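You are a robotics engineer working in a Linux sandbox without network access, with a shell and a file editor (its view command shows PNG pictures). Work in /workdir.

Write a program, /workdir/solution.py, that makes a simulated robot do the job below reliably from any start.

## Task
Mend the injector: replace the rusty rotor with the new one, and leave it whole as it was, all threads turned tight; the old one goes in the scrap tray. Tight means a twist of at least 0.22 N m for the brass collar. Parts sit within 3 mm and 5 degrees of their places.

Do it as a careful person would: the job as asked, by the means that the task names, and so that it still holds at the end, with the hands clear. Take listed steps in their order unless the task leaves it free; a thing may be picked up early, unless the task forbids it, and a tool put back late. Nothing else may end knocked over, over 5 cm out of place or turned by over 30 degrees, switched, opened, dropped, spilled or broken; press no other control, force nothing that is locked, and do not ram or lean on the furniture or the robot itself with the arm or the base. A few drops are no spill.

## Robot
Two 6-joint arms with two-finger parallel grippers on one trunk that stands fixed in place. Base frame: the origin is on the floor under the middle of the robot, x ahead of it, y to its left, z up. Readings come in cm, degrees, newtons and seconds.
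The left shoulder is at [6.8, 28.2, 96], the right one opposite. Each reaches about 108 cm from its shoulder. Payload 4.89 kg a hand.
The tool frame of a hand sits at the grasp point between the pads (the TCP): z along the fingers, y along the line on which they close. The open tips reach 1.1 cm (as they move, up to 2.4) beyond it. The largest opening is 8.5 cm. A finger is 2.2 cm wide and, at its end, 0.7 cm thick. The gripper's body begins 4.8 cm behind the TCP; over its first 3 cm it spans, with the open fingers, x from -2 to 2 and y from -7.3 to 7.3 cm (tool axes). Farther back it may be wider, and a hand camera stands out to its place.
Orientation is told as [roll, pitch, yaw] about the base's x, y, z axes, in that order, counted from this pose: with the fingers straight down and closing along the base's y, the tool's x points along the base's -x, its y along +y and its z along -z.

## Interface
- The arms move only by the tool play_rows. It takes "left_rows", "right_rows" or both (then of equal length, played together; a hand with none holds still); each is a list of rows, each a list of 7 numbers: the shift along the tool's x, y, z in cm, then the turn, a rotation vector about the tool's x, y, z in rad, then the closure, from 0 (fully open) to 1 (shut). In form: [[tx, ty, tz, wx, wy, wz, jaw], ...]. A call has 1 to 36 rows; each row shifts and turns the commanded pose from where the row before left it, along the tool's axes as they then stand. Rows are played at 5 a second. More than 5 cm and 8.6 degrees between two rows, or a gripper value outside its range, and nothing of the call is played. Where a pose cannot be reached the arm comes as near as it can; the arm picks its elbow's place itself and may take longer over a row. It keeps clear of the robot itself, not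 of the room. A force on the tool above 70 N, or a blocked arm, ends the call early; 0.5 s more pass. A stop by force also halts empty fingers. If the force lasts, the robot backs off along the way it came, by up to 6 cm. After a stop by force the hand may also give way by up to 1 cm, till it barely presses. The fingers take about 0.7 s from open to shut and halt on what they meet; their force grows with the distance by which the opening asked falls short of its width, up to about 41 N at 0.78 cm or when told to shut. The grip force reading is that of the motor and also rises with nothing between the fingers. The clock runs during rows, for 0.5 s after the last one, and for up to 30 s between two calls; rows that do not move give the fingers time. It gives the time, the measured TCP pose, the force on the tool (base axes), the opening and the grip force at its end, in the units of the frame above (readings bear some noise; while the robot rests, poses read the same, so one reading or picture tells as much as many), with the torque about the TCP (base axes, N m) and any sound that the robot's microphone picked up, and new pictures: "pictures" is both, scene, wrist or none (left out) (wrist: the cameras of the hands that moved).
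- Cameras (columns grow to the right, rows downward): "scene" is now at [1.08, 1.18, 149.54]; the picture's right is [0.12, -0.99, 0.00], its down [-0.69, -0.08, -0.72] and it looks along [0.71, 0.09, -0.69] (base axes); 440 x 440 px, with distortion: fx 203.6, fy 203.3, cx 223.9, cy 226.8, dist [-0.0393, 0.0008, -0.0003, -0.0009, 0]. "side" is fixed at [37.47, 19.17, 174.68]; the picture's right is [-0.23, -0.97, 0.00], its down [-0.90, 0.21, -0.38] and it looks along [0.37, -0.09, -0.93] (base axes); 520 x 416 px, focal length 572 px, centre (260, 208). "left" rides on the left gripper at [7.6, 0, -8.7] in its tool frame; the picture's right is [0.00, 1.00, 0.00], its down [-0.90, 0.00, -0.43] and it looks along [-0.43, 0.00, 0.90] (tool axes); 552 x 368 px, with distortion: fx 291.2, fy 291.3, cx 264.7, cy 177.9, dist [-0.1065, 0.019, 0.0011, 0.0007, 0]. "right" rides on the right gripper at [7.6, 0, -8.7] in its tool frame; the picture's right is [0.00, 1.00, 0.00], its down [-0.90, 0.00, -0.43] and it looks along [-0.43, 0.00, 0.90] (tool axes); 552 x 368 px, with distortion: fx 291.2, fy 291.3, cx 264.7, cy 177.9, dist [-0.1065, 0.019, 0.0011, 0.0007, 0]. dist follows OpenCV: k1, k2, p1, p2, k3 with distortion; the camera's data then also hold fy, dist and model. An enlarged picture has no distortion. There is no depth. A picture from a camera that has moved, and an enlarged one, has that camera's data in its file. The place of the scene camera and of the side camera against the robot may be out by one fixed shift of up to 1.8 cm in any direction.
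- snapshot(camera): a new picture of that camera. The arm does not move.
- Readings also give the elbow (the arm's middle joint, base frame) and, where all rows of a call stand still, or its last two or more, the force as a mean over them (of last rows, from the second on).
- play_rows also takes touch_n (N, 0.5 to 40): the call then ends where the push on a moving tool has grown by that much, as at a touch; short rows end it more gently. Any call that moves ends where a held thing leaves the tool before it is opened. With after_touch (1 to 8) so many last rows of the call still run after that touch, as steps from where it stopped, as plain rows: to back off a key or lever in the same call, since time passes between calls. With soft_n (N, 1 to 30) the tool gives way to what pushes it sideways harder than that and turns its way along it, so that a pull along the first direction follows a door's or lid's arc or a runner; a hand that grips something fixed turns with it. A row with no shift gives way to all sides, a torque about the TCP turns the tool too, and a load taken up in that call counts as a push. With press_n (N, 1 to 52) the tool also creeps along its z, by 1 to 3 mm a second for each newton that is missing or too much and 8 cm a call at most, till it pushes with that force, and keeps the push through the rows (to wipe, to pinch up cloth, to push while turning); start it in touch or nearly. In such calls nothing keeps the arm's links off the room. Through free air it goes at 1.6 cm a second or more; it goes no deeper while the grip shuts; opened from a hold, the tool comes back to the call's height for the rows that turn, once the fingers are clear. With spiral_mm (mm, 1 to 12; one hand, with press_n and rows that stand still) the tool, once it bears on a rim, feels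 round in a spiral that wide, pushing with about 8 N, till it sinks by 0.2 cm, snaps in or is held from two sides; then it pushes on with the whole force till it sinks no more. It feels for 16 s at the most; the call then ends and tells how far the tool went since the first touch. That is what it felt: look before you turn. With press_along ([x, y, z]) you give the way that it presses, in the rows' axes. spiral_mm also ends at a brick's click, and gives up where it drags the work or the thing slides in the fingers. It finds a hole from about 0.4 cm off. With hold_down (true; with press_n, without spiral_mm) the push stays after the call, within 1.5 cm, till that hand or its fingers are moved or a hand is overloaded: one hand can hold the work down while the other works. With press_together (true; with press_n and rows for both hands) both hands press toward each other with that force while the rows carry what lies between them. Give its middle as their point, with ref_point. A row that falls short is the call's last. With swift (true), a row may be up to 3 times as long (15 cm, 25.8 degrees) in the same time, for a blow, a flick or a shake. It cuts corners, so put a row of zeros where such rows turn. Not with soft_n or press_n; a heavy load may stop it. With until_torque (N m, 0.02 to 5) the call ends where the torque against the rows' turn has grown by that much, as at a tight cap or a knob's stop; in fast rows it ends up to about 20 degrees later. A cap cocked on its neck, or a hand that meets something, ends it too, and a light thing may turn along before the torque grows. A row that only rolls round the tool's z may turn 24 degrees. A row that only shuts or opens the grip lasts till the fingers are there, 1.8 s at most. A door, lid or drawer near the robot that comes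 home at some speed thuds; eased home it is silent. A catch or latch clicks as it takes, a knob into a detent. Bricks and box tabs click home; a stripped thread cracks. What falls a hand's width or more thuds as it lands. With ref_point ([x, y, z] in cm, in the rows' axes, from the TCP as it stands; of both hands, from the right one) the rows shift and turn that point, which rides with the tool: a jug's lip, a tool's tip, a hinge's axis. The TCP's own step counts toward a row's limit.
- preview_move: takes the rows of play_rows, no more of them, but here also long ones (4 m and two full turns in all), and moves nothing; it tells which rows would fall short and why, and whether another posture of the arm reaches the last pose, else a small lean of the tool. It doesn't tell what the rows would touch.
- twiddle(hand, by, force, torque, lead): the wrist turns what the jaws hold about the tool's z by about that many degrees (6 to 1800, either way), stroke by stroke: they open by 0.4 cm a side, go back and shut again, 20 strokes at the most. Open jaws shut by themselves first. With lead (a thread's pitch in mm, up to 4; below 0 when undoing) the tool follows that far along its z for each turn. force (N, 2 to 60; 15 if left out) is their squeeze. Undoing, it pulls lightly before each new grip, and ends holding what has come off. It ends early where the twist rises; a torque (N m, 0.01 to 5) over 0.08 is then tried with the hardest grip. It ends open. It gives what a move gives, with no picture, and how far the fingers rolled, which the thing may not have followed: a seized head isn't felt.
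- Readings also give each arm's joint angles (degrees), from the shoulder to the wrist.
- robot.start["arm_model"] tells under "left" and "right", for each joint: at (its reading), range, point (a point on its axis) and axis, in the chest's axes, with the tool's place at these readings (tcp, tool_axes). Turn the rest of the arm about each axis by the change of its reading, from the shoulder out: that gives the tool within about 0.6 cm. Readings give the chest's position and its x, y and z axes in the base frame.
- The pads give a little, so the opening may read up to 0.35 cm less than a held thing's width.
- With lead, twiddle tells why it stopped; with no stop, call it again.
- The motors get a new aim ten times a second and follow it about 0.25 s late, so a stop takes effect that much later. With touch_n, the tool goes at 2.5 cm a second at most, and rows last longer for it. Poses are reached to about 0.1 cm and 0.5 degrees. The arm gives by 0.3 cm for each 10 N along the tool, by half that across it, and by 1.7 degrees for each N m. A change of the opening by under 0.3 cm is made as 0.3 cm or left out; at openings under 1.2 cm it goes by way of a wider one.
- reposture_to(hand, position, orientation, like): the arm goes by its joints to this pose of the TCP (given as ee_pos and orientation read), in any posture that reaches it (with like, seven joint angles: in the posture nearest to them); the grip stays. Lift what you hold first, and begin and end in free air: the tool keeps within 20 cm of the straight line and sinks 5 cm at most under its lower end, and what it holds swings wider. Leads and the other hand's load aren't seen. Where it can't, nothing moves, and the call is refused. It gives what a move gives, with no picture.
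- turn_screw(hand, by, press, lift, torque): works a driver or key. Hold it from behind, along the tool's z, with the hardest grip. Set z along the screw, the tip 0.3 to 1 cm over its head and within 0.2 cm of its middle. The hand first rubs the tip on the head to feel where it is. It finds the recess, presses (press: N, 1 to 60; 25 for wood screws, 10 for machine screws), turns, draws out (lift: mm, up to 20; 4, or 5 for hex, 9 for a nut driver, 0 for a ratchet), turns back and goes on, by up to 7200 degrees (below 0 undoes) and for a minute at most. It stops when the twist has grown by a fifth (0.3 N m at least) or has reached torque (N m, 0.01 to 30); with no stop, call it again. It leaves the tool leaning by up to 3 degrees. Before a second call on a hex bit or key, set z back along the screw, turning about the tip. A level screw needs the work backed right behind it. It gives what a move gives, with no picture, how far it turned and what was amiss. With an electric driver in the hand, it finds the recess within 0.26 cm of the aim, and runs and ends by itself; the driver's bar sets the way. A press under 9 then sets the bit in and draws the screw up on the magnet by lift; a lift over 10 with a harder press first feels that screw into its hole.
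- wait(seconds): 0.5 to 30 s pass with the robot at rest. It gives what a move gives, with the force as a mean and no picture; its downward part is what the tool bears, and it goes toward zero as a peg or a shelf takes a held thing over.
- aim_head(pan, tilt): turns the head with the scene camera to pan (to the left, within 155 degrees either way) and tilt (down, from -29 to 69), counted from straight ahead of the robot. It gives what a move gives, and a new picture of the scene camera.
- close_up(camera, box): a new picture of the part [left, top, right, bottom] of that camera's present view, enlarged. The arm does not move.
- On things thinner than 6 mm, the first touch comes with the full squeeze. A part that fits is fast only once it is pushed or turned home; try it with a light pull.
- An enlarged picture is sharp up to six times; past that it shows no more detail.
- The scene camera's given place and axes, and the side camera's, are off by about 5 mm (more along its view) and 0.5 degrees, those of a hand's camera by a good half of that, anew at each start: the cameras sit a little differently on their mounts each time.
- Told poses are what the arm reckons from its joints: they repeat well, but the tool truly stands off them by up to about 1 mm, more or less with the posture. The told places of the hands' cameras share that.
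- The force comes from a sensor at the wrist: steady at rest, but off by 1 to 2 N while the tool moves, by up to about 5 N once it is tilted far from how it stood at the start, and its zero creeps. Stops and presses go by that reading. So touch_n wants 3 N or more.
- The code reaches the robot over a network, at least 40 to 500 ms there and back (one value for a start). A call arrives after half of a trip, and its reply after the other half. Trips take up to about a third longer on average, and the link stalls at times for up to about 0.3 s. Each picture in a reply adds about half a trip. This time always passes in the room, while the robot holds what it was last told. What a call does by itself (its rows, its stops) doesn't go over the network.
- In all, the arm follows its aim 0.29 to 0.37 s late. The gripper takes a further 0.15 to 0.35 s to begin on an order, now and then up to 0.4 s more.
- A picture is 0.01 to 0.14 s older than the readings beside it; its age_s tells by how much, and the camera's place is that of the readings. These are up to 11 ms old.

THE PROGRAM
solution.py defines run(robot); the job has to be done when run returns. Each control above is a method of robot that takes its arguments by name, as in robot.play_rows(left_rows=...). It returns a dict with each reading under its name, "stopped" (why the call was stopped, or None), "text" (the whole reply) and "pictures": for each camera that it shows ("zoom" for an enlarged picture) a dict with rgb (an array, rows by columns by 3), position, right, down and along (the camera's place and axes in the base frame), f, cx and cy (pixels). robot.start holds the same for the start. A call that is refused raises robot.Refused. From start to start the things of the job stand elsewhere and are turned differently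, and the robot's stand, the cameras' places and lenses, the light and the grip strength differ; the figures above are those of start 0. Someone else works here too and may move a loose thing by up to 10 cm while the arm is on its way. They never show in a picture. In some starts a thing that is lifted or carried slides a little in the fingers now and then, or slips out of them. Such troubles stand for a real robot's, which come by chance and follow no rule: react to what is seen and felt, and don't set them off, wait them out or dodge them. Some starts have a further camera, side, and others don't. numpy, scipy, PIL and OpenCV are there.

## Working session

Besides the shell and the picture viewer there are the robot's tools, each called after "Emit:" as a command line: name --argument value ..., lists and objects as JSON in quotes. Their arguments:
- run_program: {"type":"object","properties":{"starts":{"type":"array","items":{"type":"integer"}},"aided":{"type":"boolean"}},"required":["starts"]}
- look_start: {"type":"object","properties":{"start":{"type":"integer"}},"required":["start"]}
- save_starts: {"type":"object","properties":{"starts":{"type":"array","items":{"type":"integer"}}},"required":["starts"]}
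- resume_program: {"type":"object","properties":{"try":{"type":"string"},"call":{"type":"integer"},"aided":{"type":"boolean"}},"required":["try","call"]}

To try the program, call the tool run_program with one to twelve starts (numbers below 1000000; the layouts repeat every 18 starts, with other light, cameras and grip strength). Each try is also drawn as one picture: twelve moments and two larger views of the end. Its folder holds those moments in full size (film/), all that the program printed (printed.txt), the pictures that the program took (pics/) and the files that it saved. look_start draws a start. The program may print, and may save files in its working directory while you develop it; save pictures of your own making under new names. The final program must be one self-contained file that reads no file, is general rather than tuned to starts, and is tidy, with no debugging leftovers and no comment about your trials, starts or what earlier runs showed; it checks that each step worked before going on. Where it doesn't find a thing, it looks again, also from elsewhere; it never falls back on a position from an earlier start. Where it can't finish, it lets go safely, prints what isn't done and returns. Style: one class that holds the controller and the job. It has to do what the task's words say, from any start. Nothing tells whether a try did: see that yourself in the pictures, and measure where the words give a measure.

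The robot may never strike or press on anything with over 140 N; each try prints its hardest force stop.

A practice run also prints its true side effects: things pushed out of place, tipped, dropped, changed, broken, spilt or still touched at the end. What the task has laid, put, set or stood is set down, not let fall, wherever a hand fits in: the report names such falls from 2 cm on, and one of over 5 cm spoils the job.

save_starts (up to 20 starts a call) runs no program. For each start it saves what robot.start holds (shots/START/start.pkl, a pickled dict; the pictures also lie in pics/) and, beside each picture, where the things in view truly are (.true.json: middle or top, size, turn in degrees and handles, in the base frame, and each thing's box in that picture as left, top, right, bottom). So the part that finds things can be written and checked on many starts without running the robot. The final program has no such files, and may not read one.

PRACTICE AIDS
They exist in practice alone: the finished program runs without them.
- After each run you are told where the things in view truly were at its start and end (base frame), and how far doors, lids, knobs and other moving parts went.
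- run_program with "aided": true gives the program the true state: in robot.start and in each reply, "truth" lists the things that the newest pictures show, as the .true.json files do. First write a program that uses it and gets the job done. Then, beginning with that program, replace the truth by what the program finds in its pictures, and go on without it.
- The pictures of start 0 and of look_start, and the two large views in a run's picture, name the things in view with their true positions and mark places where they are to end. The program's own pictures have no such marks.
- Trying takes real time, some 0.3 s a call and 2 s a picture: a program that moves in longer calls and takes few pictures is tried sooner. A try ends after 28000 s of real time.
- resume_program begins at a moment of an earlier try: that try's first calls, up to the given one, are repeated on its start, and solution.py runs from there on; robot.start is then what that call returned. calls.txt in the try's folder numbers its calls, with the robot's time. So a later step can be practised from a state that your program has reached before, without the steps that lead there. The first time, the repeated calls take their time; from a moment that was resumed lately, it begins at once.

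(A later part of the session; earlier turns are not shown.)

View /tmp/m0.png

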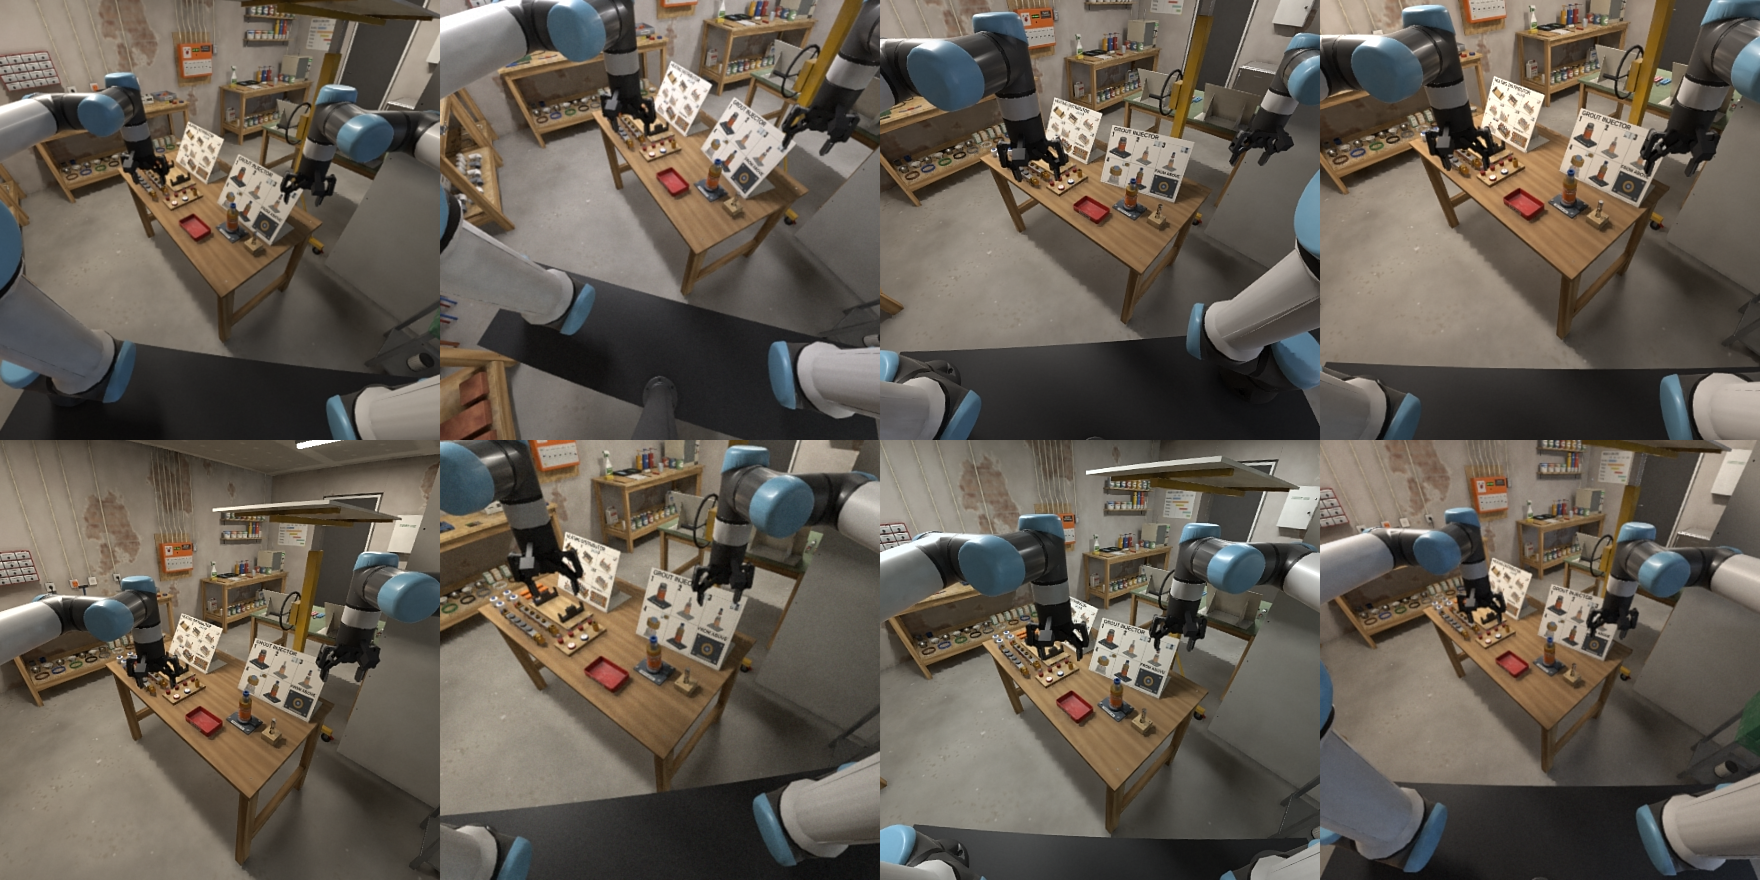

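View /tmp/z.png

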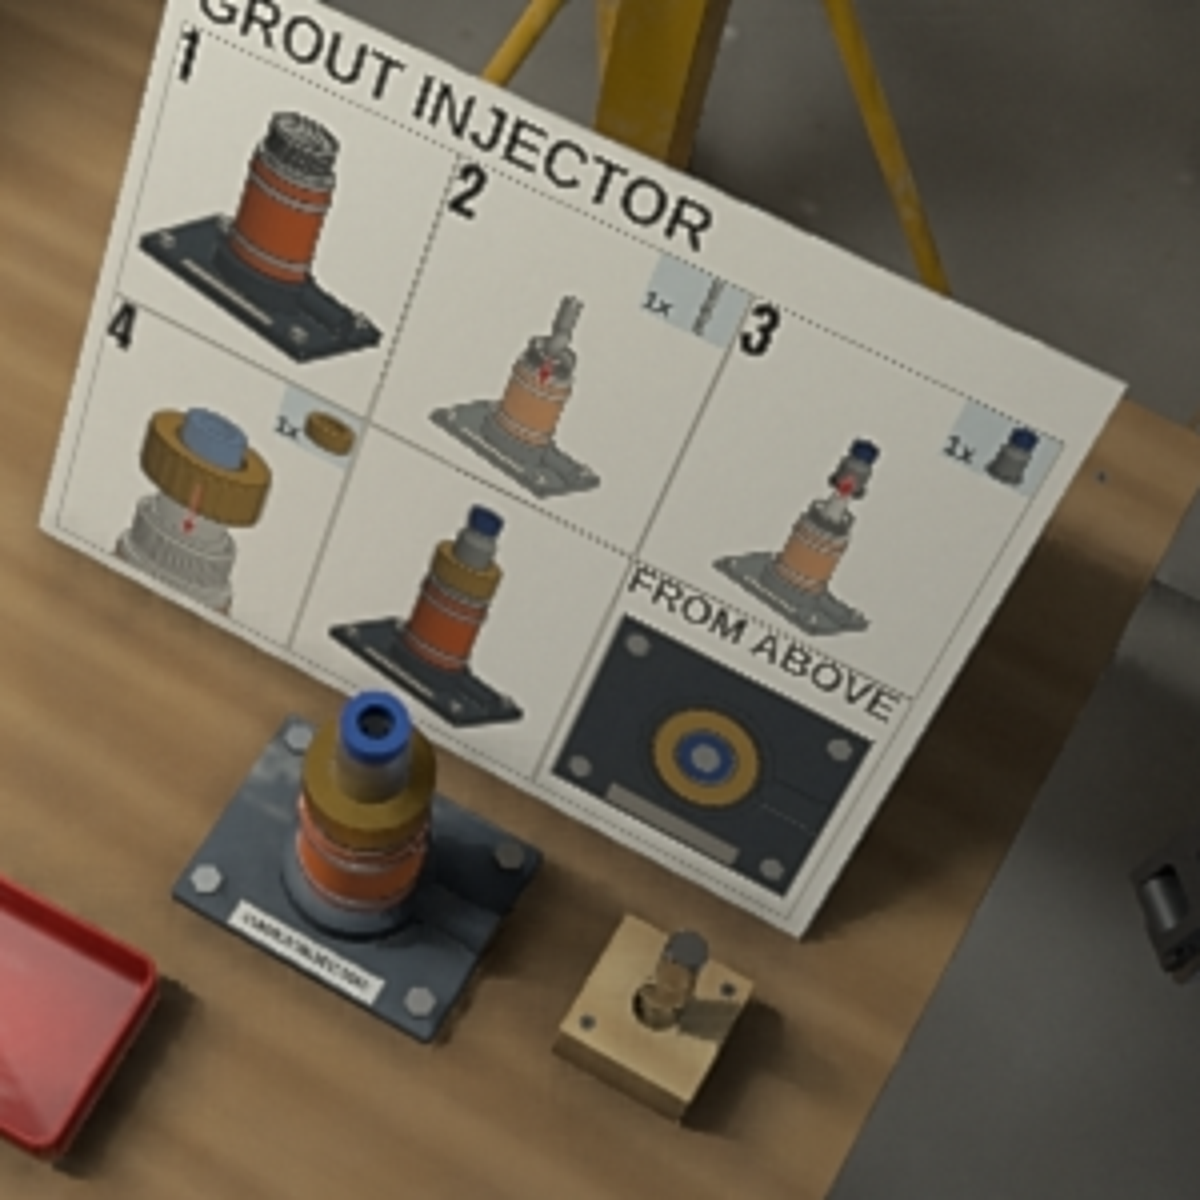

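```bash
mkdir -p /workdir/dev; cd /workdir; cat > dev/base.py <<'EOF'
import numpy as np, cv2, pickle
from scipy.spatial.transform import Rotation as Rot
R0 = np.diag([-1.0, 1.0, -1.0])
def ori2R(o): return Rot.from_euler('xyz', o, degrees=True).as_matrix() @ R0
def down(yaw): return ori2R([0, 0, yaw])
class B:
    def __init__(s, robot):
        s.r = robot; s.last = robot.start; s.n = 0
        s.jaw = {h: 1 - min(1, s.last[h + '_width'] / 8.5) for h in ('left', 'right')}
    def pose(s, h): return np.array(s.last[h + '_ee_pos']), ori2R(s.last[h + '_orientation'])
    def rows(s, h, p, R, step=4.0, ang=7.5, jaw=None, frm=None):
        p0, Ra = frm or s.pose(h)
        rv = Rot.from_matrix(Ra.T @ R).as_rotvec()
        n = max(1, int(np.ceil(max(np.linalg.norm(p - p0) / step, np.degrees(np.linalg.norm(rv)) / ang))))
        out = []
        for i in range(n):
            Ri = Ra @ Rot.from_rotvec(rv * i / n).as_matrix()
            out.append([*map(float, Ri.T @ (p - p0) / n), *map(float, rv / n), float(s.jaw[h] if jaw is None else jaw)])
        return out
    def play(s, h, rows, **k):
        for i in range(0, len(rows), 36):
            s.last = s.r.play_rows(**{h + '_rows': rows[i:i + 36]}, **k)
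            if s.last['stopped']: break
        return s.last
    def go(s, h, p, R=None, step=4.0, ang=7.5, **k):
        if R is None: R = s.pose(h)[1]
        return s.play(h, s.rows(h, np.array(p, float), R, step, ang), **k)
    def grip(s, h, w, **k):
        s.jaw[h] = float(np.clip(1 - w / 8.5, 0, 1))
        return s.play(h, [[0, 0, 0, 0, 0, 0, s.jaw[h]]] * 2, **k)
    def show(s, h, tag=''):
        l = s.last
        print(tag, 't', l['clock'], 'pos', l[h + '_ee_pos'], 'ori', l[h + '_orientation'], 'F', l[h + '_force'], 'T', l[h + '_ft_torque'], 'w', l[h + '_width'], 'gf', l[h + '_grasp_force'], 'stop', l['stopped'])
    def extra(s):
        known = ('clock', 'left_', 'right_', 'chest', 'head pan')
        print('   >>', ' | '.join(x for x in s.last['text'].split('\n') if not x.startswith(known)))
    def keep(s, name, pic):
        pickle.dump(pic, open(name + '.pkl', 'wb'))
        cv2.imwrite(name + '.png', pic['rgb'][:, :, ::-1])
    def snap(s, cam, name):
        r = s.r.snapshot(camera=cam); s.keep(name, r['pictures'][cam]); return r['pictures'][cam]
    def zoom(s, cam, box, name):
        r = s.r.close_up(camera=cam, box=[int(b) for b in box]); s.keep(name, r['pictures']['zoom']); return r['pictures']['zoom']
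def proj(pic, P):
    d = np.asarray(P, float) - pic['position']
    x = d @ pic['right'] / (d @ pic['along']); y = d @ pic['down'] / (d @ pic['along'])
    if 'dist' in pic:
        k1, k2, p1, p2, k3 = pic['dist']; r2 = x * x + y * y
        g = 1 + k1 * r2 + k2 * r2 * r2
        x, y = x * g + 2 * p1 * x * y + p2 * (r2 + 2 * x * x), y * g + p1 * (r2 + 2 * y * y) + 2 * p2 * x * y
    return np.stack([pic['f'] * x + pic['cx'], pic.get('fy', pic['f']) * y + pic['cy']], -1)
EOF
cat > dev/e1.py <<'EOF'
def run(robot):
    b = B(robot)
    print([m for m in dir(robot) if not m.startswith('_')])
    T = {t['name']: t for t in robot.start['truth']} if isinstance(robot.start['truth'], list) else robot.start['truth']
    print(T)
    inj = np.array([74.2, 4.2, 85.7]); rot = np.array([64, -6.7, 79.6])
    b.zoom('side', [205, 0, 485, 240], 'leaflet')
    b.zoom('side', [235, 160, 345, 270], 'inj_side')
    h = 'right'
    b.go(h, [60, -2, 108], down(0)); b.show(h); b.extra()
    b.go(h, [70, 4.2, 100], down(0)); b.show(h); b.extra()
    p = b.snap(h, 'a1')
    u = proj(p, inj + [0, 0, 2]); b.zoom(h, [u[0] - 80, u[1] - 80, u[0] + 80, u[1] + 80], 'a1z')
    b.go(h, [58, 4.2, 100], down(0)); b.show(h)
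    b.go(h, [62, 4.2, 90], ori2R([0, -50, 0])); b.show(h); b.extra()
    p = b.snap(h, 'a2')
    u = proj(p, inj + [0, 0, 0]); b.zoom(h, [u[0] - 110, u[1] - 110, u[0] + 110, u[1] + 110], 'a2z')
    b.go(h, [54, 4.2, 90], ori2R([0, -50, 0])); b.show(h); b.extra()
    b.go(h, [54, -6.7, 85], ori2R([0, -50, 0])); b.show(h); b.extra()
    p = b.snap(h, 'a3')
    u = proj(p, rot + [0, 0, 1]); b.zoom(h, [u[0] - 110, u[1] - 110, u[0] + 110, u[1] + 110], 'a3z')
    b.go(h, [54, -6.7, 100], down(0)); b.show(h); b.extra()
    b.go(h, [64, -6.7, 92], down(0)); b.show(h); b.extra()
    p = b.snap(h, 'a4')
    u = proj(p, rot + [0, 0, 2]); b.zoom(h, [u[0] - 80, u[1] - 80, u[0] + 80, u[1] + 80], 'a4z')
    b.go(h, [64, -6.7, 105], down(0)); b.show(h); b.extra()
    b.go(h, [68, 0, 105], ori2R([0, -30, -45])); b.show(h); b.extra()
    p = b.snap(h, 'a5')
    b.zoom(h, [120, 20, 420, 300], 'a5z')
    print(b.last['text'])
EOF
cat dev/base.py dev/e1.py > solution.py
```

```text
(no output)
```

Emit:
run_program --starts '[0]' --aided true

```text
start 0: the program ran to its end; ended at 18 s after 22 calls; force stops 0; side effects: none; picture: runs/002_start0/film.png
truly, at the start (base frame, cm): new rotor middle [64.0, -6.7, 79.6], turned -135.0 degrees; injector outlet middle [74.2, 4.2, 88.6], turned -135.0 degrees; brass collar middle [74.2, 4.2, 85.7], turned -135.0 degrees; worm scrap top [72.8, 23.3, 74.4], turned -133.0 degrees; scrap tray middle [72.8, 23.3, 75.7], turned -133.0 degrees
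truly, at the end (base frame, cm): new rotor middle [64.0, -6.7, 79.6], turned -135.0 degrees; injector outlet middle [74.2, 4.2, 88.6], turned -135.0 degrees; brass collar middle [74.2, 4.2, 85.7], turned -135.0 degrees; worm scrap top [72.8, 23.3, 74.4], turned -133.0 degrees; injector leaflet middle [88.1, -6.6, 87.3], turned -135.0 degrees; scrap tray middle [72.8, 23.3, 75.7], turned -133.0 degrees
f 0.0 stop None
   >> right joints allow a turn about the tool's z of: [150.0, -200.0]
 t 3.4 pos [70.1, 4.26, 99.95] ori [0.2, 0.2, 0.1] F [0.3, -0.5, -0.4] T [0.07, 0.01, 0.01] w 8.51 gf 0.0 stop None
   >> right joints allow a turn about the tool's z of: [150.0, -200.0]
 t 5.2 pos [57.91, 4.19, 100.03] ori [0.3, -0.1, 0.1] F [1.1, -0.4, 0.1] T [0.06, 0.15, 0.01] w 8.51 gf 0.0 stop None
 t 7.3 pos [62.03, 4.21, 90.03] ori [-0.2, -49.9, -0.1] F [-0.8, 0.4, -1.7] T [-0.01, -0.26, -0.04] w 8.51 gf 0.1 stop None
   >> right joints allow a turn about the tool's z of: [140.0, -200.0]
 t 8.8 pos [54.03, 4.16, 90.0] ori [-0.3, -50.2, 0.2] F [-0.6, 0.8, -1.4] T [-0.04, -0.2, -0.12] w 8.51 gf 0.0 stop None
   >> right joints allow a turn about the tool's z of: [140.0, -200.0]
 t 10.1 pos [54.06, -6.76, 84.9] ori [-0.1, -50.1, 0.2] F [0.0, -0.3, -1.8] T [0.05, -0.17, 0.0] w 8.51 gf 0.0 stop None
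   >> right joints allow a turn about the tool's z of: [150.0, -190.0]
 t 12.4 pos [54.0, -6.68, 100.04] ori [0.1, 0.1, -0.1] F [0.8, -0.7, -1.0] T [0.11, 0.13, -0.01] w 8.51 gf 0.1 stop None
   >> right joints allow a turn about the tool's z of: [150.0, -190.0]
 t 14.0 pos [63.97, -6.64, 91.92] ori [0.0, 0.3, -0.1] F [0.2, -0.1, 0.2] T [0.0, 0.01, 0.01] w 8.51 gf 0.1 stop None
   >> right joints allow a turn about the tool's z of: [150.0, -190.0]
 t 15.7 pos [64.0, -6.77, 105.05] ori [0.1, -0.1, -0.1] F [0.6, -0.2, 0.3] T [0.02, 0.07, 0.01] w 8.51 gf 0.0 stop None
   >> right joints allow a turn about the tool's z of: [150.0, -190.0]
 t 18.0 pos [67.89, 0.12, 104.98] ori [0.1, -30.2, -44.6] F [-1.0, 0.9, -0.7] T [-0.13, -0.16, 0.0] w 8.51 gf 0.2 stop None
   >> right joints allow a turn about the tool's z of: [100.0, -250.0]
clock: 18.0
left_ee_pos: [56.6, 31.48, 112.41]
left_orientation: [0.0, 0.0, 0.0]
left_force: [0.0, -0.3, -0.2]
left_ft_torque: [0.05, 0.01, -0.02]
left_width: 8.51
left_grasp_force: 0.2
left_joint angles: [-3.3, 1.0, 0.0, 91.7, 92.8, 90.0, -3.3]
left_elbow: [6.82, 41.29, 138.51]
right_ee_pos: [67.89, 0.12, 104.98]
right_orientation: [0.1, -30.2, -44.6]
right_force: [-1.0, 0.9, -0.7]
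right_ft_torque: [-0.13, -0.16, 0.0]
right_width: 8.51
right_grasp_force: 0.2
right_joint angles: [33.1, 33.8, 0.0, 65.9, 106.9, 119.4, 75.8]
right_elbow: [25.39, -28.49, 131.3]
right joints allow a turn about the tool's z of: [100.0, -250.0]
chest position: [-0.0, 0.0, 96.0]
chest axes: [[1.0, 0.0001, 0.0], [-0.0001, 1.0, 0.0], [0.0, 0.0, 1.0]]
head pan, tilt: [7.0, 44.0]
```

```bash
cd /workdir/runs/002_start0; ls . pics film; head -c 2500 printed.txt; cat calls.txt | head -30
```

```text
.:
a1.pkl
a1.png
a1z.pkl
a1z.png
a2.pkl
a2.png
a2z.pkl
a2z.png
a3.pkl
a3.png
a3z.pkl
a3z.png
a4.pkl
a4.png
a4z.pkl
a4z.png
a5.pkl
a5.png
a5z.pkl
a5z.png
calls.txt
film
film.png
inj_side.pkl
inj_side.png
leaflet.pkl
leaflet.png
pics
printed.txt
solution.py

film:
00_0s.png
01_0s.png
02_5s.png
03_5s.png
04_5s.png
05_10s.png
06_10s.png
07_16s.png
08_16s.png
09_16s.png
10_18s.png
11_18s.png

pics:
000_left.json
000_left.png
000_right.json
000_right.png
000_scene.json
000_scene.png
000_side.json
000_side.png
001_zoom.json
001_zoom.png
002_zoom.json
002_zoom.png
005_right.json
005_right.png
006_zoom.json
006_zoom.png
010_right.json
010_right.png
011_zoom.json
011_zoom.png
014_right.json
014_right.png
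016_zoom.json
016_zoom.png
019_right.json
019_right.png
020_zoom.json
020_zoom.png
024_right.json
024_right.png
025_zoom.json
025_zoom.png
['Refused', 'start']
{'new rotor': {'name': 'new rotor', 'centre': [64.0, -6.7, 79.6], 'size': [2.1, 2.1, 11.2], 'yaw': -135.0, 'tilt': 0, 'foot_top_z': [74.0, 85.2]}, 'injector outlet': {'name': 'injector outlet', 'centre': [74.2, 4.2, 88.6], 'size': [3.9, 3.8, 5.6], 'yaw': -135.0, 'tilt': 0, 'foot_top_z': [85.8, 91.4]}, 'brass collar': {'name': 'brass collar', 'centre': [74.2, 4.2, 85.7], 'size': [5.6, 5.5, 2.2], 'yaw': -135.0, 'tilt': 0, 'foot_top_z': [84.6, 86.8]}, 'worm scrap': {'name': 'worm scrap', 'top': [72.8, 23.3, 74.4], 'size': [15.4, 9.4], 'yaw': -133.0}, 'scrap tray': {'name': 'scrap tray', 'centre': [72.8, 23.3, 75.7], 'size': [16.0, 10.0, 3.5], 'yaw': -133.0, 'tilt': 0, 'foot_top_z': [74.0, 77.5]}}
 t 1.9 pos [59.98, -1.96, 108.02] ori [-0.3, 0.0, 0.1] F [0.2, 0.1, -0.1] T [-0.02, 0.01, 0.01] w 8.51 gf 0.0 stop None
   >> right joints allow a turn about the tool's z of: [150.0, -200.0]
 t 3.4 pos [70.1, 4.26, 99.95] ori [0.2, 0.2, 0.1] F [0.3, -0.5, -0.4] T [0.07, 0.01, 0.01] w 8.51 gf 0.0 stop None
   >> right joints allow a turn about the tool's z of: [150.0, -200.0]
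 t 5.2 pos [57.91, 4.19, 100.03] ori [0.3, -0.1, 0.1] F [1.1, -0.4, 0.1] T [0.06, 0.15, 0.01] w 8.51 gf 0.0 stop None
 t 7.3 pos [62.03, 4.21, 90.03] ori [-0.2, -49.9, -0.1] F [-0.8, 0.4, -1.7] T [-0.01, -0.26, -0.04] w 8.51 gf 0.1 stop None
   >> right joints allow a turn about the tool's z of: [140.0, -200.0]
 t 8.8 pos [54.03, 4.16, 90.0] ori [-0.3, -50.2, 0.2] F [-0.6, 0.8, -1.4] T [-0.04, -0.2, -0.12] w 8.51 gf 0.0 stop None
   >> right joints allow a turn about the tool's z of: [140.0, -200.0]
 t 10.1 pos [54.06, -6.76, 84.9] ori [-0.1, -50.1, 0.2] F [0.0, -0.3, -1.8] T [0.05, -0.17, 0.0] w 8.51 gf 0.0 stop None
   >> right joints allow a turn about the tool's z of: [150.0, -190.0]
 t 12.4 pos [54.0, -6.68, 100.04] ori [0.1, 0.1, -0.1] F [0.8, -0.7, -1.0] T [0.11, 0.13, -0.01] w 8.51 gf 0.1 stop None
   >> right joints allow a turn about the tool's z of: [150.0, -190.0]
 t 14.0 pos [63.97, -6.64, 91.92] ori [0.0, 0.3, -0.1] F [0.2, -0.1, 0.2] T [0.0, 0.01, 0.01] w 8.51 gf 0.1 stop None
   >> right joints allow a turn about the tool's z of: [150.0, -190.0]
 t 15.7 pos [64.0, -6.77, 105.05] ori [0.1, -0.1, -0.1] F [0.6, -0.2, 0.3] T [0.02, 0.07, 0.01] w 8.51 gf 0.0 stop None
   >> right joints allow a turn about the tool's z of: [150.0, -190.0]
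 t 18.0 pos [67.89, 0.12, 104.98] ori [0.1, -30.2, -44.6] F [-1.0, 0.9, -0.7] T [-0.13, -0.16, 0.0] w 8.51 gf 0.2 stop None
   >>1 0.1 s close_up
2 0.2 s close_up
3 1.9 s play_rows
4 3.4 s play_rows
5 3.5 s snapshot
6 3.6 s close_up
7 5.2 s play_rows
8 7.3 s play_rows
9 7.3 s snapshot
10 7.4 s close_up
11 8.8 s play_rows
12 10.1 s play_rows
13 10.2 s snapshot
14 10.3 s close_up
15 12.4 s play_rows
16 14.0 s play_rows
17 14.0 s snapshot
18 14.1 s close_up
19 15.7 s play_rows
20 18.0 s play_rows
21 18.0 s snapshot
22 18.1 s close_up
```

View /workdir/runs/002_start0/leaflet.png

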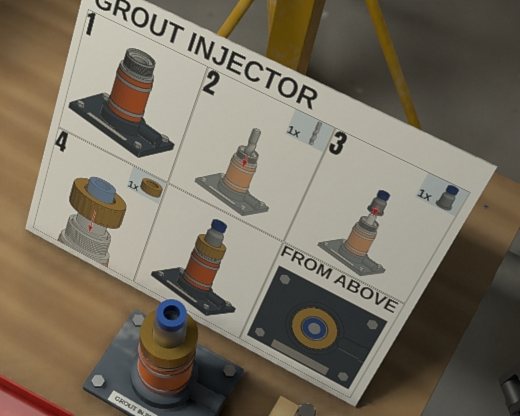

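View /workdir/runs/002_start0/a1z.png

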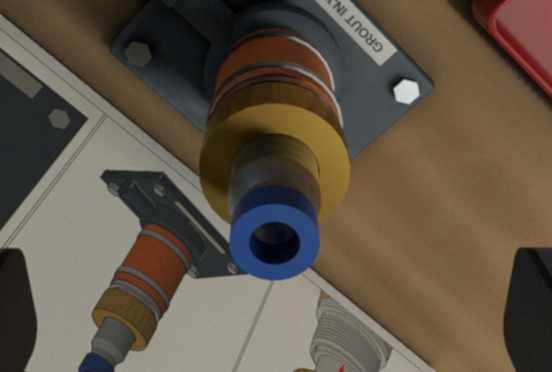

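View /workdir/runs/002_start0/a2z.png

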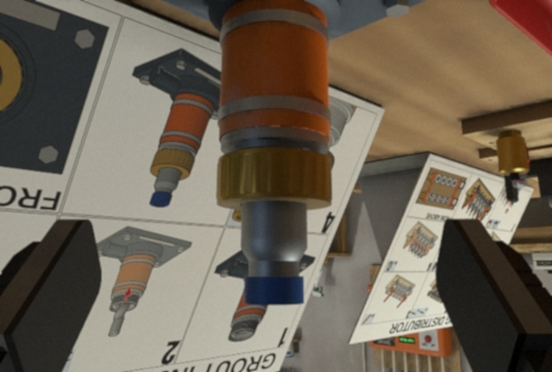

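View /workdir/runs/002_start0/a3z.png

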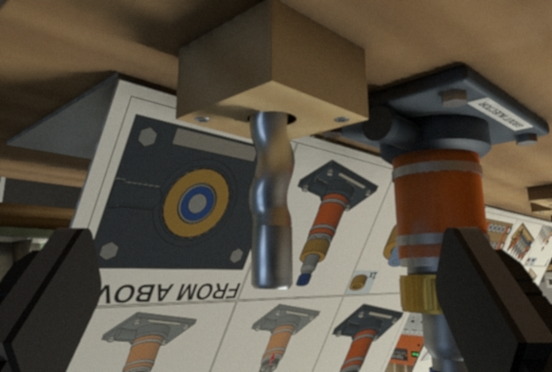

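View /workdir/runs/002_start0/a4z.png

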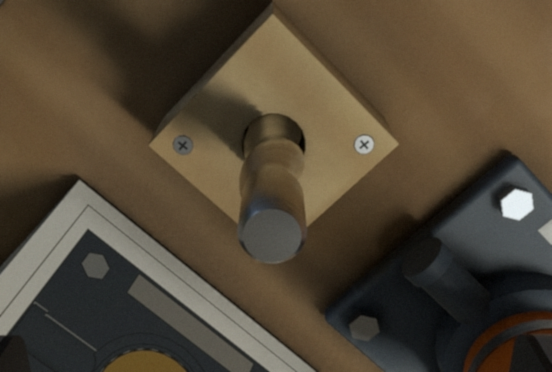

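View /workdir/runs/002_start0/a5z.png

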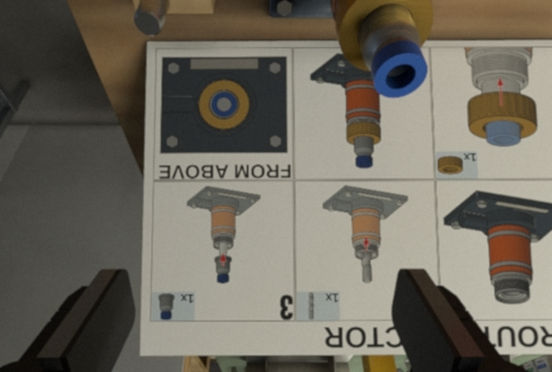

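```bash
cd /workdir; cat >> dev/base.py <<'EOF'
def truth(b, cam='side', names=None):
    r = b.r.snapshot(camera=cam)
    T = {t['name']: t for t in r['truth']}
    for n, t in T.items():
        if n in ('worm scrap', 'injector leaflet', 'scrap tray') and names is None: continue
        print('      truth', n, {k: v for k, v in t.items() if k not in ('name', 'box')})
    return T
EOF
cat > dev/e2.py <<'EOF'
def run(robot):
    b = B(robot)
    inj = np.array([74.2, 4.2, 0])
    h = 'right'
    b.go(h, [60, -2, 108], down(0))
    b.go(h, inj + [0, 0, 98], down(0)); b.show(h)
    b.go(h, inj + [0, 0, 87.1], down(0), step=2, touch_n=5); b.show(h); b.extra()
    b.snap(h, 'b0')
    b.grip(h, 4.7); b.show(h); b.extra()
    b.snap(h, 'b1')
    truth(b, h)
    for i in range(3):
        b.last = robot.twiddle(hand=h, by=-120, force=30, torque=1.0, lead=-2); b.show(h); b.extra()
        truth(b, h)
    for i in range(3):
        b.last = robot.twiddle(hand=h, by=-360, force=20, lead=-2); b.show(h); b.extra()
        truth(b, h)
        b.snap(h, f'c{i}')
        if b.last[h + '_grasp_force'] > 3: break
EOF
cat dev/base.py dev/e2.py > solution.py
```

```text
(no output)
```

Emit:
run_program --starts '[0]' --aided true

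```text
start 0: the program ran to its end; ended at 155 s after 22 calls; force stops 0; side effects: worm collar is still touched; picture: runs/003_start0/film.png
truly, at the start (base frame, cm): new rotor middle [64.0, -6.7, 79.6], turned -135.0 degrees; injector outlet middle [74.2, 4.2, 88.6], turned -135.0 degrees; brass collar middle [74.2, 4.2, 85.7], turned -135.0 degrees; worm scrap top [72.8, 23.3, 74.4], turned -133.0 degrees; scrap tray middle [72.8, 23.3, 75.7], turned -133.0 degrees
truly, at the end (base frame, cm): new rotor middle [64.0, -6.7, 79.6], turned -135.0 degrees; injector outlet middle [74.2, 4.2, 88.6], turned -135.0 degrees; brass collar middle [74.3, 4.3, 86.9], turned 103.0 degrees; worm scrap top [72.8, 23.3, 74.4], turned -133.0 degrees; injector leaflet middle [88.1, -6.6, 87.3], turned -135.0 degrees; scrap tray middle [72.8, 23.3, 75.7], turned -133.0 degrees; air vent middle [99.8, 29.0, 77.8], turned -135.0 degrees; blue thermometer middle [94.8, 34.0, 75.6], turned -135.0 degrees; red thermometer middle [89.9, 38.9, 75.6], turned -135.0 degrees; flow meter middle [104.9, 32.2, 77.7], turned -135.0 degrees; flow meter middle [100.9, 36.1, 77.7], turned -135.0 degrees; flow meter middle [97.0, 40.1, 77.7], turned -135.0 degrees
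 'yaw': -135.0, 'tilt': 0, 'foot_top_z': [74.2, 77.0]}
      truth flow meter {'centre': [97.0, 40.1, 77.7], 'size': [2.5, 2.5, 6.1], 'yaw': -135.0, 'tilt': 0, 'foot_top_z': [74.7, 80.8]}
 t 135.6 pos [74.15, 4.32, 87.94] ori [-0.4, 0.9, 119.6] F [0.0, 0.7, -0.1] T [-0.11, -0.02, 0.01] w 6.92 gf 0.1 stop None
   >> fingers rolled: -360.0 | strokes: 3
      truth new rotor {'centre': [64.0, -6.7, 79.6], 'size': [2.1, 2.1, 11.2], 'yaw': -135.0, 'tilt': 0, 'foot_top_z': [74.0, 85.2]}
      truth injector outlet {'centre': [74.2, 4.2, 88.6], 'size': [3.9, 3.8, 5.6], 'yaw': -135.0, 'tilt': 0, 'foot_top_z': [85.8, 91.4]}
      truth brass collar {'centre': [74.2, 4.2, 86.3], 'size': [5.6, 5.5, 2.2], 'yaw': -137.0, 'tilt': 0, 'foot_top_z': [85.2, 87.4]}
      truth air vent {'centre': [99.8, 29.0, 77.8], 'size': [2.8, 2.8, 6.3], 'yaw': -135.0, 'tilt': 0, 'foot_top_z': [74.7, 81.0]}
      truth blue thermometer {'centre': [94.8, 34.0, 75.6], 'size': [3.6, 3.6, 2.8], 'yaw': -135.0, 'tilt': 0, 'foot_top_z': [74.2, 77.0]}
      truth red thermometer {'centre': [89.9, 38.9, 75.6], 'size': [3.6, 3.6, 2.8], 'yaw': -135.0, 'tilt': 0, 'foot_top_z': [74.2, 77.0]}
      truth flow meter {'centre': [97.0, 40.1, 77.7], 'size': [2.5, 2.5, 6.1], 'yaw': -135.0, 'tilt': 0, 'foot_top_z': [74.7, 80.8]}
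 t 154.6 pos [74.15, 4.4, 88.51] ori [0.4, 0.8, 179.7] F [0.3, -0.4, -2.6] T [0.04, 0.04, 0.0] w 5.45 gf 40.9 stop it has come off its thread and is still held
   >> fingers rolled: -240.0 | strokes: 2 | stopped: it has come off its thread and is still held
      truth new rotor {'centre': [64.0, -6.7, 79.6], 'size': [2.1, 2.1, 11.2], 'yaw': -135.0, 'tilt': 0, 'foot_top_z': [74.0, 85.2]}
      truth injector outlet {'centre': [74.2, 4.2, 88.6], 'size': [3.9, 3.8, 5.6], 'yaw': -135.0, 'tilt': 0, 'foot_top_z': [85.8, 91.4]}
      truth brass collar {'centre': [74.3, 4.3, 86.9], 'size': [5.6, 5.5, 2.2], 'yaw': 103.0, 'tilt': 2, 'foot_top_z': [85.7, 88.1]}
      truth air vent {'centre': [99.8, 29.0, 77.8], 'size': [2.8, 2.8, 6.3], 'yaw': -135.0, 'tilt': 0, 'foot_top_z': [74.7, 81.0]}
      truth blue thermometer {'centre': [94.8, 34.0, 75.6], 'size': [3.6, 3.6, 2.8], 'yaw': -135.0, 'tilt': 0, 'foot_top_z': [74.2, 77.0]}
      truth red thermometer {'centre': [89.9, 38.9, 75.6], 'size': [3.6, 3.6, 2.8], 'yaw': -135.0, 'tilt': 0, 'foot_top_z': [74.2, 77.0]}
      truth flow meter {'centre': [97.0, 40.1, 77.7], 'size': [2.5, 2.5, 6.1], 'yaw': -135.0, 'tilt': 0, 'foot_top_z': [74.7, 80.8]}
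```

```bash
cd /workdir/runs/003_start0; grep -v -e 'thermo' -e 'flow' -e 'air vent' -e 'new rotor' -e outlet printed.txt; cat calls.txt; cd /workdir; sed -i "s/if n in ('worm scrap', 'injector leaflet', 'scrap tray') and names is None: continue/if not any(k in n for k in (names or ('rotor', 'outlet', 'collar'))): continue/" dev/base.py
cat > dev/mont.py <<'EOF'
import sys
from PIL import Image, ImageDraw
out, cols = sys.argv[1], int(sys.argv[2]); fs = sys.argv[3:]
ims = [Image.open(f).convert('RGB') for f in fs]
w = max(i.width for i in ims); h = max(i.height for i in ims)
W = Image.new('RGB', (w * cols, h * ((len(ims) + cols - 1) // cols)))
for k, i in enumerate(ims):
    ImageDraw.Draw(i).text((3, 3), '/'.join(fs[k].split('/')[-3:]), fill=(255, 255, 0))
    W.paste(i, (k % cols * w, k // cols * h))
W.save(out)
EOF
cd runs/003_start0; python3 ../../dev/mont.py /tmp/m.png 2 b0.png b1.png c0.png c1.png
```

```text
 t 3.6 pos [74.23, 4.2, 98.09] ori [0.2, -0.1, 0.1] F [0.1, 0.1, -0.1] T [0.01, 0.0, 0.0] w 8.51 gf 0.0 stop None
 t 8.7 pos [74.22, 4.17, 87.12] ori [0.1, 0.2, -0.3] F [0.3, -0.2, -0.2] T [0.02, 0.03, 0.01] w 8.51 gf 0.1 stop None
   >> right joints allow a turn about the tool's z of: [150.0, -200.0]
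 t 11.2 pos [74.21, 4.31, 87.18] ori [0.3, 0.1, -0.3] F [2.8, 4.3, 1.0] T [-0.1, -0.09, 0.01] w 5.57 gf 40.6 stop None
   >> right joints allow a turn about the tool's z of: [150.0, -200.0]
      truth brass collar {'centre': [74.2, 4.2, 85.7], 'size': [5.6, 5.5, 2.2], 'yaw': -135.0, 'tilt': 0, 'foot_top_z': [84.6, 86.8]}
 t 22.3 pos [74.17, 4.36, 87.24] ori [0.6, 0.1, 120.0] F [0.3, -0.2, -0.4] T [0.03, 0.02, -0.01] w 6.99 gf 0.1 stop None
   >> fingers rolled: -120.0 | strokes: 2
      truth brass collar {'centre': [74.2, 4.2, 85.8], 'size': [5.6, 5.5, 2.2], 'yaw': -15.0, 'tilt': 0, 'foot_top_z': [84.7, 86.9]}
 t 42.1 pos [74.19, 4.32, 87.31] ori [0.9, 0.2, 120.0] F [-0.1, 0.3, 0.4] T [-0.05, -0.02, 0.0] w 6.97 gf 0.0 stop None
   >> fingers rolled: -120.0 | strokes: 2
      truth brass collar {'centre': [74.2, 4.2, 85.9], 'size': [5.6, 5.5, 2.2], 'yaw': 105.0, 'tilt': 0, 'foot_top_z': [84.8, 87.0]}
 t 62.0 pos [74.16, 4.33, 87.41] ori [0.6, 0.7, 119.9] F [0.0, -0.2, 0.4] T [0.03, 0.0, 0.01] w 7.04 gf 0.0 stop None
   >> fingers rolled: -120.0 | strokes: 2
      truth brass collar {'centre': [74.2, 4.2, 85.9], 'size': [5.6, 5.5, 2.2], 'yaw': -135.0, 'tilt': 0, 'foot_top_z': [84.8, 87.0]}
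 t 98.2 pos [74.14, 4.32, 87.64] ori [-0.3, 1.1, 119.7] F [0.0, -0.1, -0.6] T [0.02, 0.0, -0.01] w 6.92 gf 0.0 stop None
   >> fingers rolled: -360.0 | strokes: 3
      truth brass collar {'centre': [74.2, 4.2, 86.1], 'size': [5.6, 5.5, 2.2], 'yaw': -137.0, 'tilt': 0, 'foot_top_z': [85.0, 87.2]}
 t 135.6 pos [74.15, 4.32, 87.94] ori [-0.4, 0.9, 119.6] F [0.0, 0.7, -0.1] T [-0.11, -0.02, 0.01] w 6.92 gf 0.1 stop None
   >> fingers rolled: -360.0 | strokes: 3
      truth brass collar {'centre': [74.2, 4.2, 86.3], 'size': [5.6, 5.5, 2.2], 'yaw': -137.0, 'tilt': 0, 'foot_top_z': [85.2, 87.4]}
 t 154.6 pos [74.15, 4.4, 88.51] ori [0.4, 0.8, 179.7] F [0.3, -0.4, -2.6] T [0.04, 0.04, 0.0] w 5.45 gf 40.9 stop it has come off its thread and is still held
   >> fingers rolled: -240.0 | strokes: 2 | stopped: it has come off its thread and is still held
      truth brass collar {'centre': [74.3, 4.3, 86.9], 'size': [5.6, 5.5, 2.2], 'yaw': 103.0, 'tilt': 2, 'foot_top_z': [85.7, 88.1]}
1 1.9 s play_rows
2 3.6 s play_rows
3 8.7 s play_rows
4 8.8 s snapshot
5 11.2 s play_rows
6 11.2 s snapshot
7 11.3 s snapshot
8 22.3 s twiddle
9 22.4 s snapshot
10 42.1 s twiddle
11 42.1 s snapshot
12 62.0 s twiddle
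13 62.1 s snapshot
14 98.2 s twiddle
15 98.4 s snapshot
16 98.5 s snapshot
17 135.6 s twiddle
18 135.6 s snapshot
19 135.7 s snapshot
20 154.6 s twiddle
21 154.7 s snapshot
22 154.8 s snapshot
```

View /tmp/m.png

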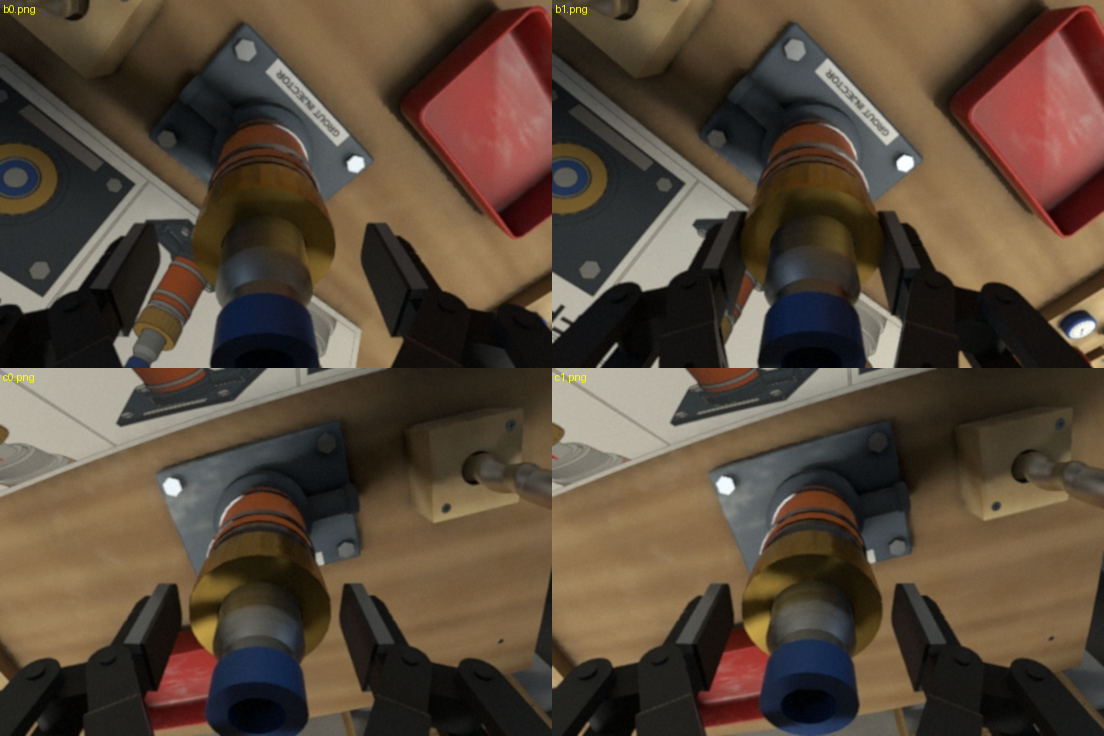

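```bash
cd /workdir; cat > dev/e3.py <<'EOF'
def run(robot):
    b = B(robot)
    b.last = robot.wait(seconds=0.5)
    inj = np.array([74.2, 4.2, 0])
    h = 'right'
    b.jaw[h] = 1
    p, R = b.pose(h)
    b.go(h, p + [0, 0, 8], R, step=1); b.show(h); b.extra(); truth(b, h)
    b.snap(h, 'd0')
    b.go(h, p + [0, 0, 12], down(90)); b.go(h, p + [0, 0, 12], down(0)); b.show(h)
    spot = np.array([62, 7, 0])
    b.go(h, spot + [0, 0, 100], down(0))
    b.go(h, spot + [0, 0, 79], down(0)); b.show(h); truth(b, h)
    b.go(h, spot + [0, 0, 75], down(0), step=0.3, touch_n=4); b.show(h); b.extra(); truth(b, h)
    b.snap(h, 'd1')
    b.grip(h, 8.5); b.show(h); b.extra(); truth(b, h)
    b.go(h, spot + [0, 0, 86], down(0)); b.snap(h, 'd2')
    b.go(h, spot + [0, 0, 100], down(0))
    b.go(h, [70, 4.2, 100], down(0))
    p = b.snap(h, 'a1')
    u = proj(p, inj + [0, 0, 87]); b.zoom(h, [u[0] - 80, u[1] - 80, u[0] + 80, u[1] + 80], 'a1z')
    b.go(h, [58, 4.2, 100], down(0)); b.show(h)
    b.go(h, [66, 4.2, 92], ori2R([0, -50, 0])); b.show(h); b.extra()
    p = b.snap(h, 'a2')
    u = proj(p, inj + [0, 0, 87]); b.zoom(h, [u[0] - 110, u[1] - 110, u[0] + 110, u[1] + 110], 'a2z')
    b.go(h, [60, 4.2, 100], down(0)); b.show(h)
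    b.go(h, inj + [0, 0, 100], down(0)); b.show(h)
    b.grip(h, 5)
    b.go(h, inj + [0, 0, 89.5], down(0), step=2, touch_n=5); b.show(h); b.extra()
    b.grip(h, 0); b.show(h); b.extra(); truth(b, h)
    b.snap(h, 'e0')
    for i in range(5):
        b.go(h, inj + [0, 0, 89.5 + 0.5 * (i + 1)], down(0), step=0.25); b.show(h); b.extra()
    truth(b, h)
    b.go(h, inj + [0, 0, 101], down(0), step=1); b.show(h); b.extra(); truth(b, h)
    b.snap(h, 'e1')
    spot = np.array([55, -2, 0])
    b.go(h, spot + [0, 0, 100], down(0))
    b.go(h, spot + [0, 0, 80], down(0)); b.show(h); truth(b, h)
    b.go(h, spot + [0, 0, 75], down(0), step=0.3, touch_n=4); b.show(h); b.extra(); truth(b, h)
    b.snap(h, 'e2')
    b.grip(h, 8.5); b.show(h); b.extra(); truth(b, h)
    b.go(h, spot + [0, 0, 88], down(0)); b.snap(h, 'e3')
    b.go(h, spot + [0, 0, 100], down(0))
    b.go(h, [72, 4.2, 98], down(0))
    p = b.snap(h, 'f1')
    u = proj(p, inj + [0, 0, 87]); b.zoom(h, [u[0] - 80, u[1] - 80, u[0] + 80, u[1] + 80], 'f1z')
    b.go(h, [58, 4.2, 100], down(0)); b.show(h)
    b.go(h, [66, 4.2, 92], ori2R([0, -50, 0])); b.show(h); b.extra()
    p = b.snap(h, 'f2')
    u = proj(p, inj + [0, 0, 87]); b.zoom(h, [u[0] - 110, u[1] - 110, u[0] + 110, u[1] + 110], 'f2z')
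    truth(b, h)
    b.go(h, [60, 4.2, 100], down(0)); b.show(h)
EOF
cat dev/base.py dev/e3.py > solution.py
```

```text
(no output)
```

Emit:
resume_program --try "003_start0" --call 20 --aided true

```text
start 0: the program ran to its end; ended at 222 s after 60 calls; force stops 0; side effects: none; picture: runs/004_start0/film.png
truly, at the start (base frame, cm): new rotor middle [64.0, -6.7, 79.6], turned -135.0 degrees; injector outlet middle [74.2, 4.2, 88.6], turned -135.0 degrees; brass collar middle [74.2, 4.2, 85.7], turned -135.0 degrees; worm scrap top [72.8, 23.3, 74.4], turned -133.0 degrees; scrap tray middle [72.8, 23.3, 75.7], turned -133.0 degrees
truly, at the end (base frame, cm): new rotor middle [64.0, -6.7, 79.6], turned -135.0 degrees; injector outlet middle [55.1, -1.9, 76.8], turned -134.0 degrees; brass collar middle [55.0, -2.0, 75.1], turned 101.0 degrees; rusty rotor middle [74.2, 4.2, 82.6], turned -135.0 degrees; worm scrap top [72.8, 23.3, 74.4], turned -133.0 degrees; scrap tray middle [72.8, 23.3, 75.7], turned -133.0 degrees; injector leaflet middle [88.1, -6.6, 87.3], turned -135.0 degrees
4.9, 77.2]}
 t 208.9 pos [55.03, -1.97, 78.52] ori [0.2, -0.1, 0.1] F [0.0, 0.2, -0.6] T [-0.03, -0.01, 0.02] w 3.15 gf 41.0 stop stopped in row 8 (right hand): the force on the tool changed by as much as was asked; the commanded pose now lies on the row's line, as far along as the tool got
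   >> right joints allow a turn about the tool's z of: [140.0, -200.0] | stopped in row 8 (right hand): the force on the tool changed by as much as was asked; the commanded pose now lies on the row's line, as far along as the tool got
      truth new rotor {'centre': [64.0, -6.7, 79.6], 'size': [2.1, 2.1, 11.2], 'yaw': -135.0, 'tilt': 0, 'foot_top_z': [74.0, 85.2]}
      truth injector outlet {'centre': [55.0, -2.0, 77.4], 'size': [3.9, 3.8, 5.6], 'yaw': -134.0, 'tilt': 1, 'foot_top_z': [74.6, 80.3]}
      truth brass collar {'centre': [55.0, -2.0, 75.1], 'size': [5.6, 5.5, 2.2], 'yaw': 101.0, 'tilt': 0, 'foot_top_z': [74.0, 76.2]}
 t 210.8 pos [55.05, -1.99, 78.45] ori [0.1, -0.1, 0.1] F [-0.1, 0.1, 0.7] T [-0.04, -0.01, 0.02] w 8.51 gf 0.0 stop None
   >> right joints allow a turn about the tool's z of: [140.0, -200.0]
      truth new rotor {'centre': [64.0, -6.7, 79.6], 'size': [2.1, 2.1, 11.2], 'yaw': -135.0, 'tilt': 0, 'foot_top_z': [74.0, 85.2]}
      truth injector outlet {'centre': [55.1, -1.9, 76.8], 'size': [3.9, 3.8, 5.6], 'yaw': -134.0, 'tilt': 0, 'foot_top_z': [74.0, 79.6]}
      truth brass collar {'centre': [55.0, -2.0, 75.1], 'size': [5.6, 5.5, 2.2], 'yaw': 101.0, 'tilt': 0, 'foot_top_z': [74.0, 76.2]}
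 t 217.1 pos [58.0, 4.14, 99.93] ori [0.1, -0.1, 0.0] F [0.2, 0.0, 0.0] T [0.0, 0.06, 0.01] w 8.51 gf 0.0 stop None
 t 219.2 pos [66.01, 4.26, 92.05] ori [0.0, -50.0, 0.1] F [-0.7, 1.4, -1.1] T [-0.11, -0.16, -0.16] w 8.51 gf 0.1 stop None
   >> right joints allow a turn about the tool's z of: [150.0, -200.0]
      truth new rotor {'centre': [64.0, -6.7, 79.6], 'size': [2.1, 2.1, 11.2], 'yaw': -135.0, 'tilt': 0, 'foot_top_z': [74.0, 85.2]}
      truth injector outlet {'centre': [55.1, -1.9, 76.8], 'size': [3.9, 3.8, 5.6], 'yaw': -134.0, 'tilt': 0, 'foot_top_z': [74.0, 79.6]}
      truth brass collar {'centre': [55.0, -2.0, 75.1], 'size': [5.6, 5.5, 2.2], 'yaw': 101.0, 'tilt': 0, 'foot_top_z': [74.0, 76.2]}
      truth rusty rotor {'centre': [74.2, 4.2, 82.6], 'size': [2.1, 2.1, 11.2], 'yaw': -135.0, 'tilt': 0, 'foot_top_z': [77.0, 88.2]}
 t 221.6 pos [59.96, 4.21, 100.02] ori [0.0, 0.1, -0.1] F [0.5, 0.2, -0.2] T [-0.04, 0.1, 0.01] w 8.51 gf 0.1 stop None
```

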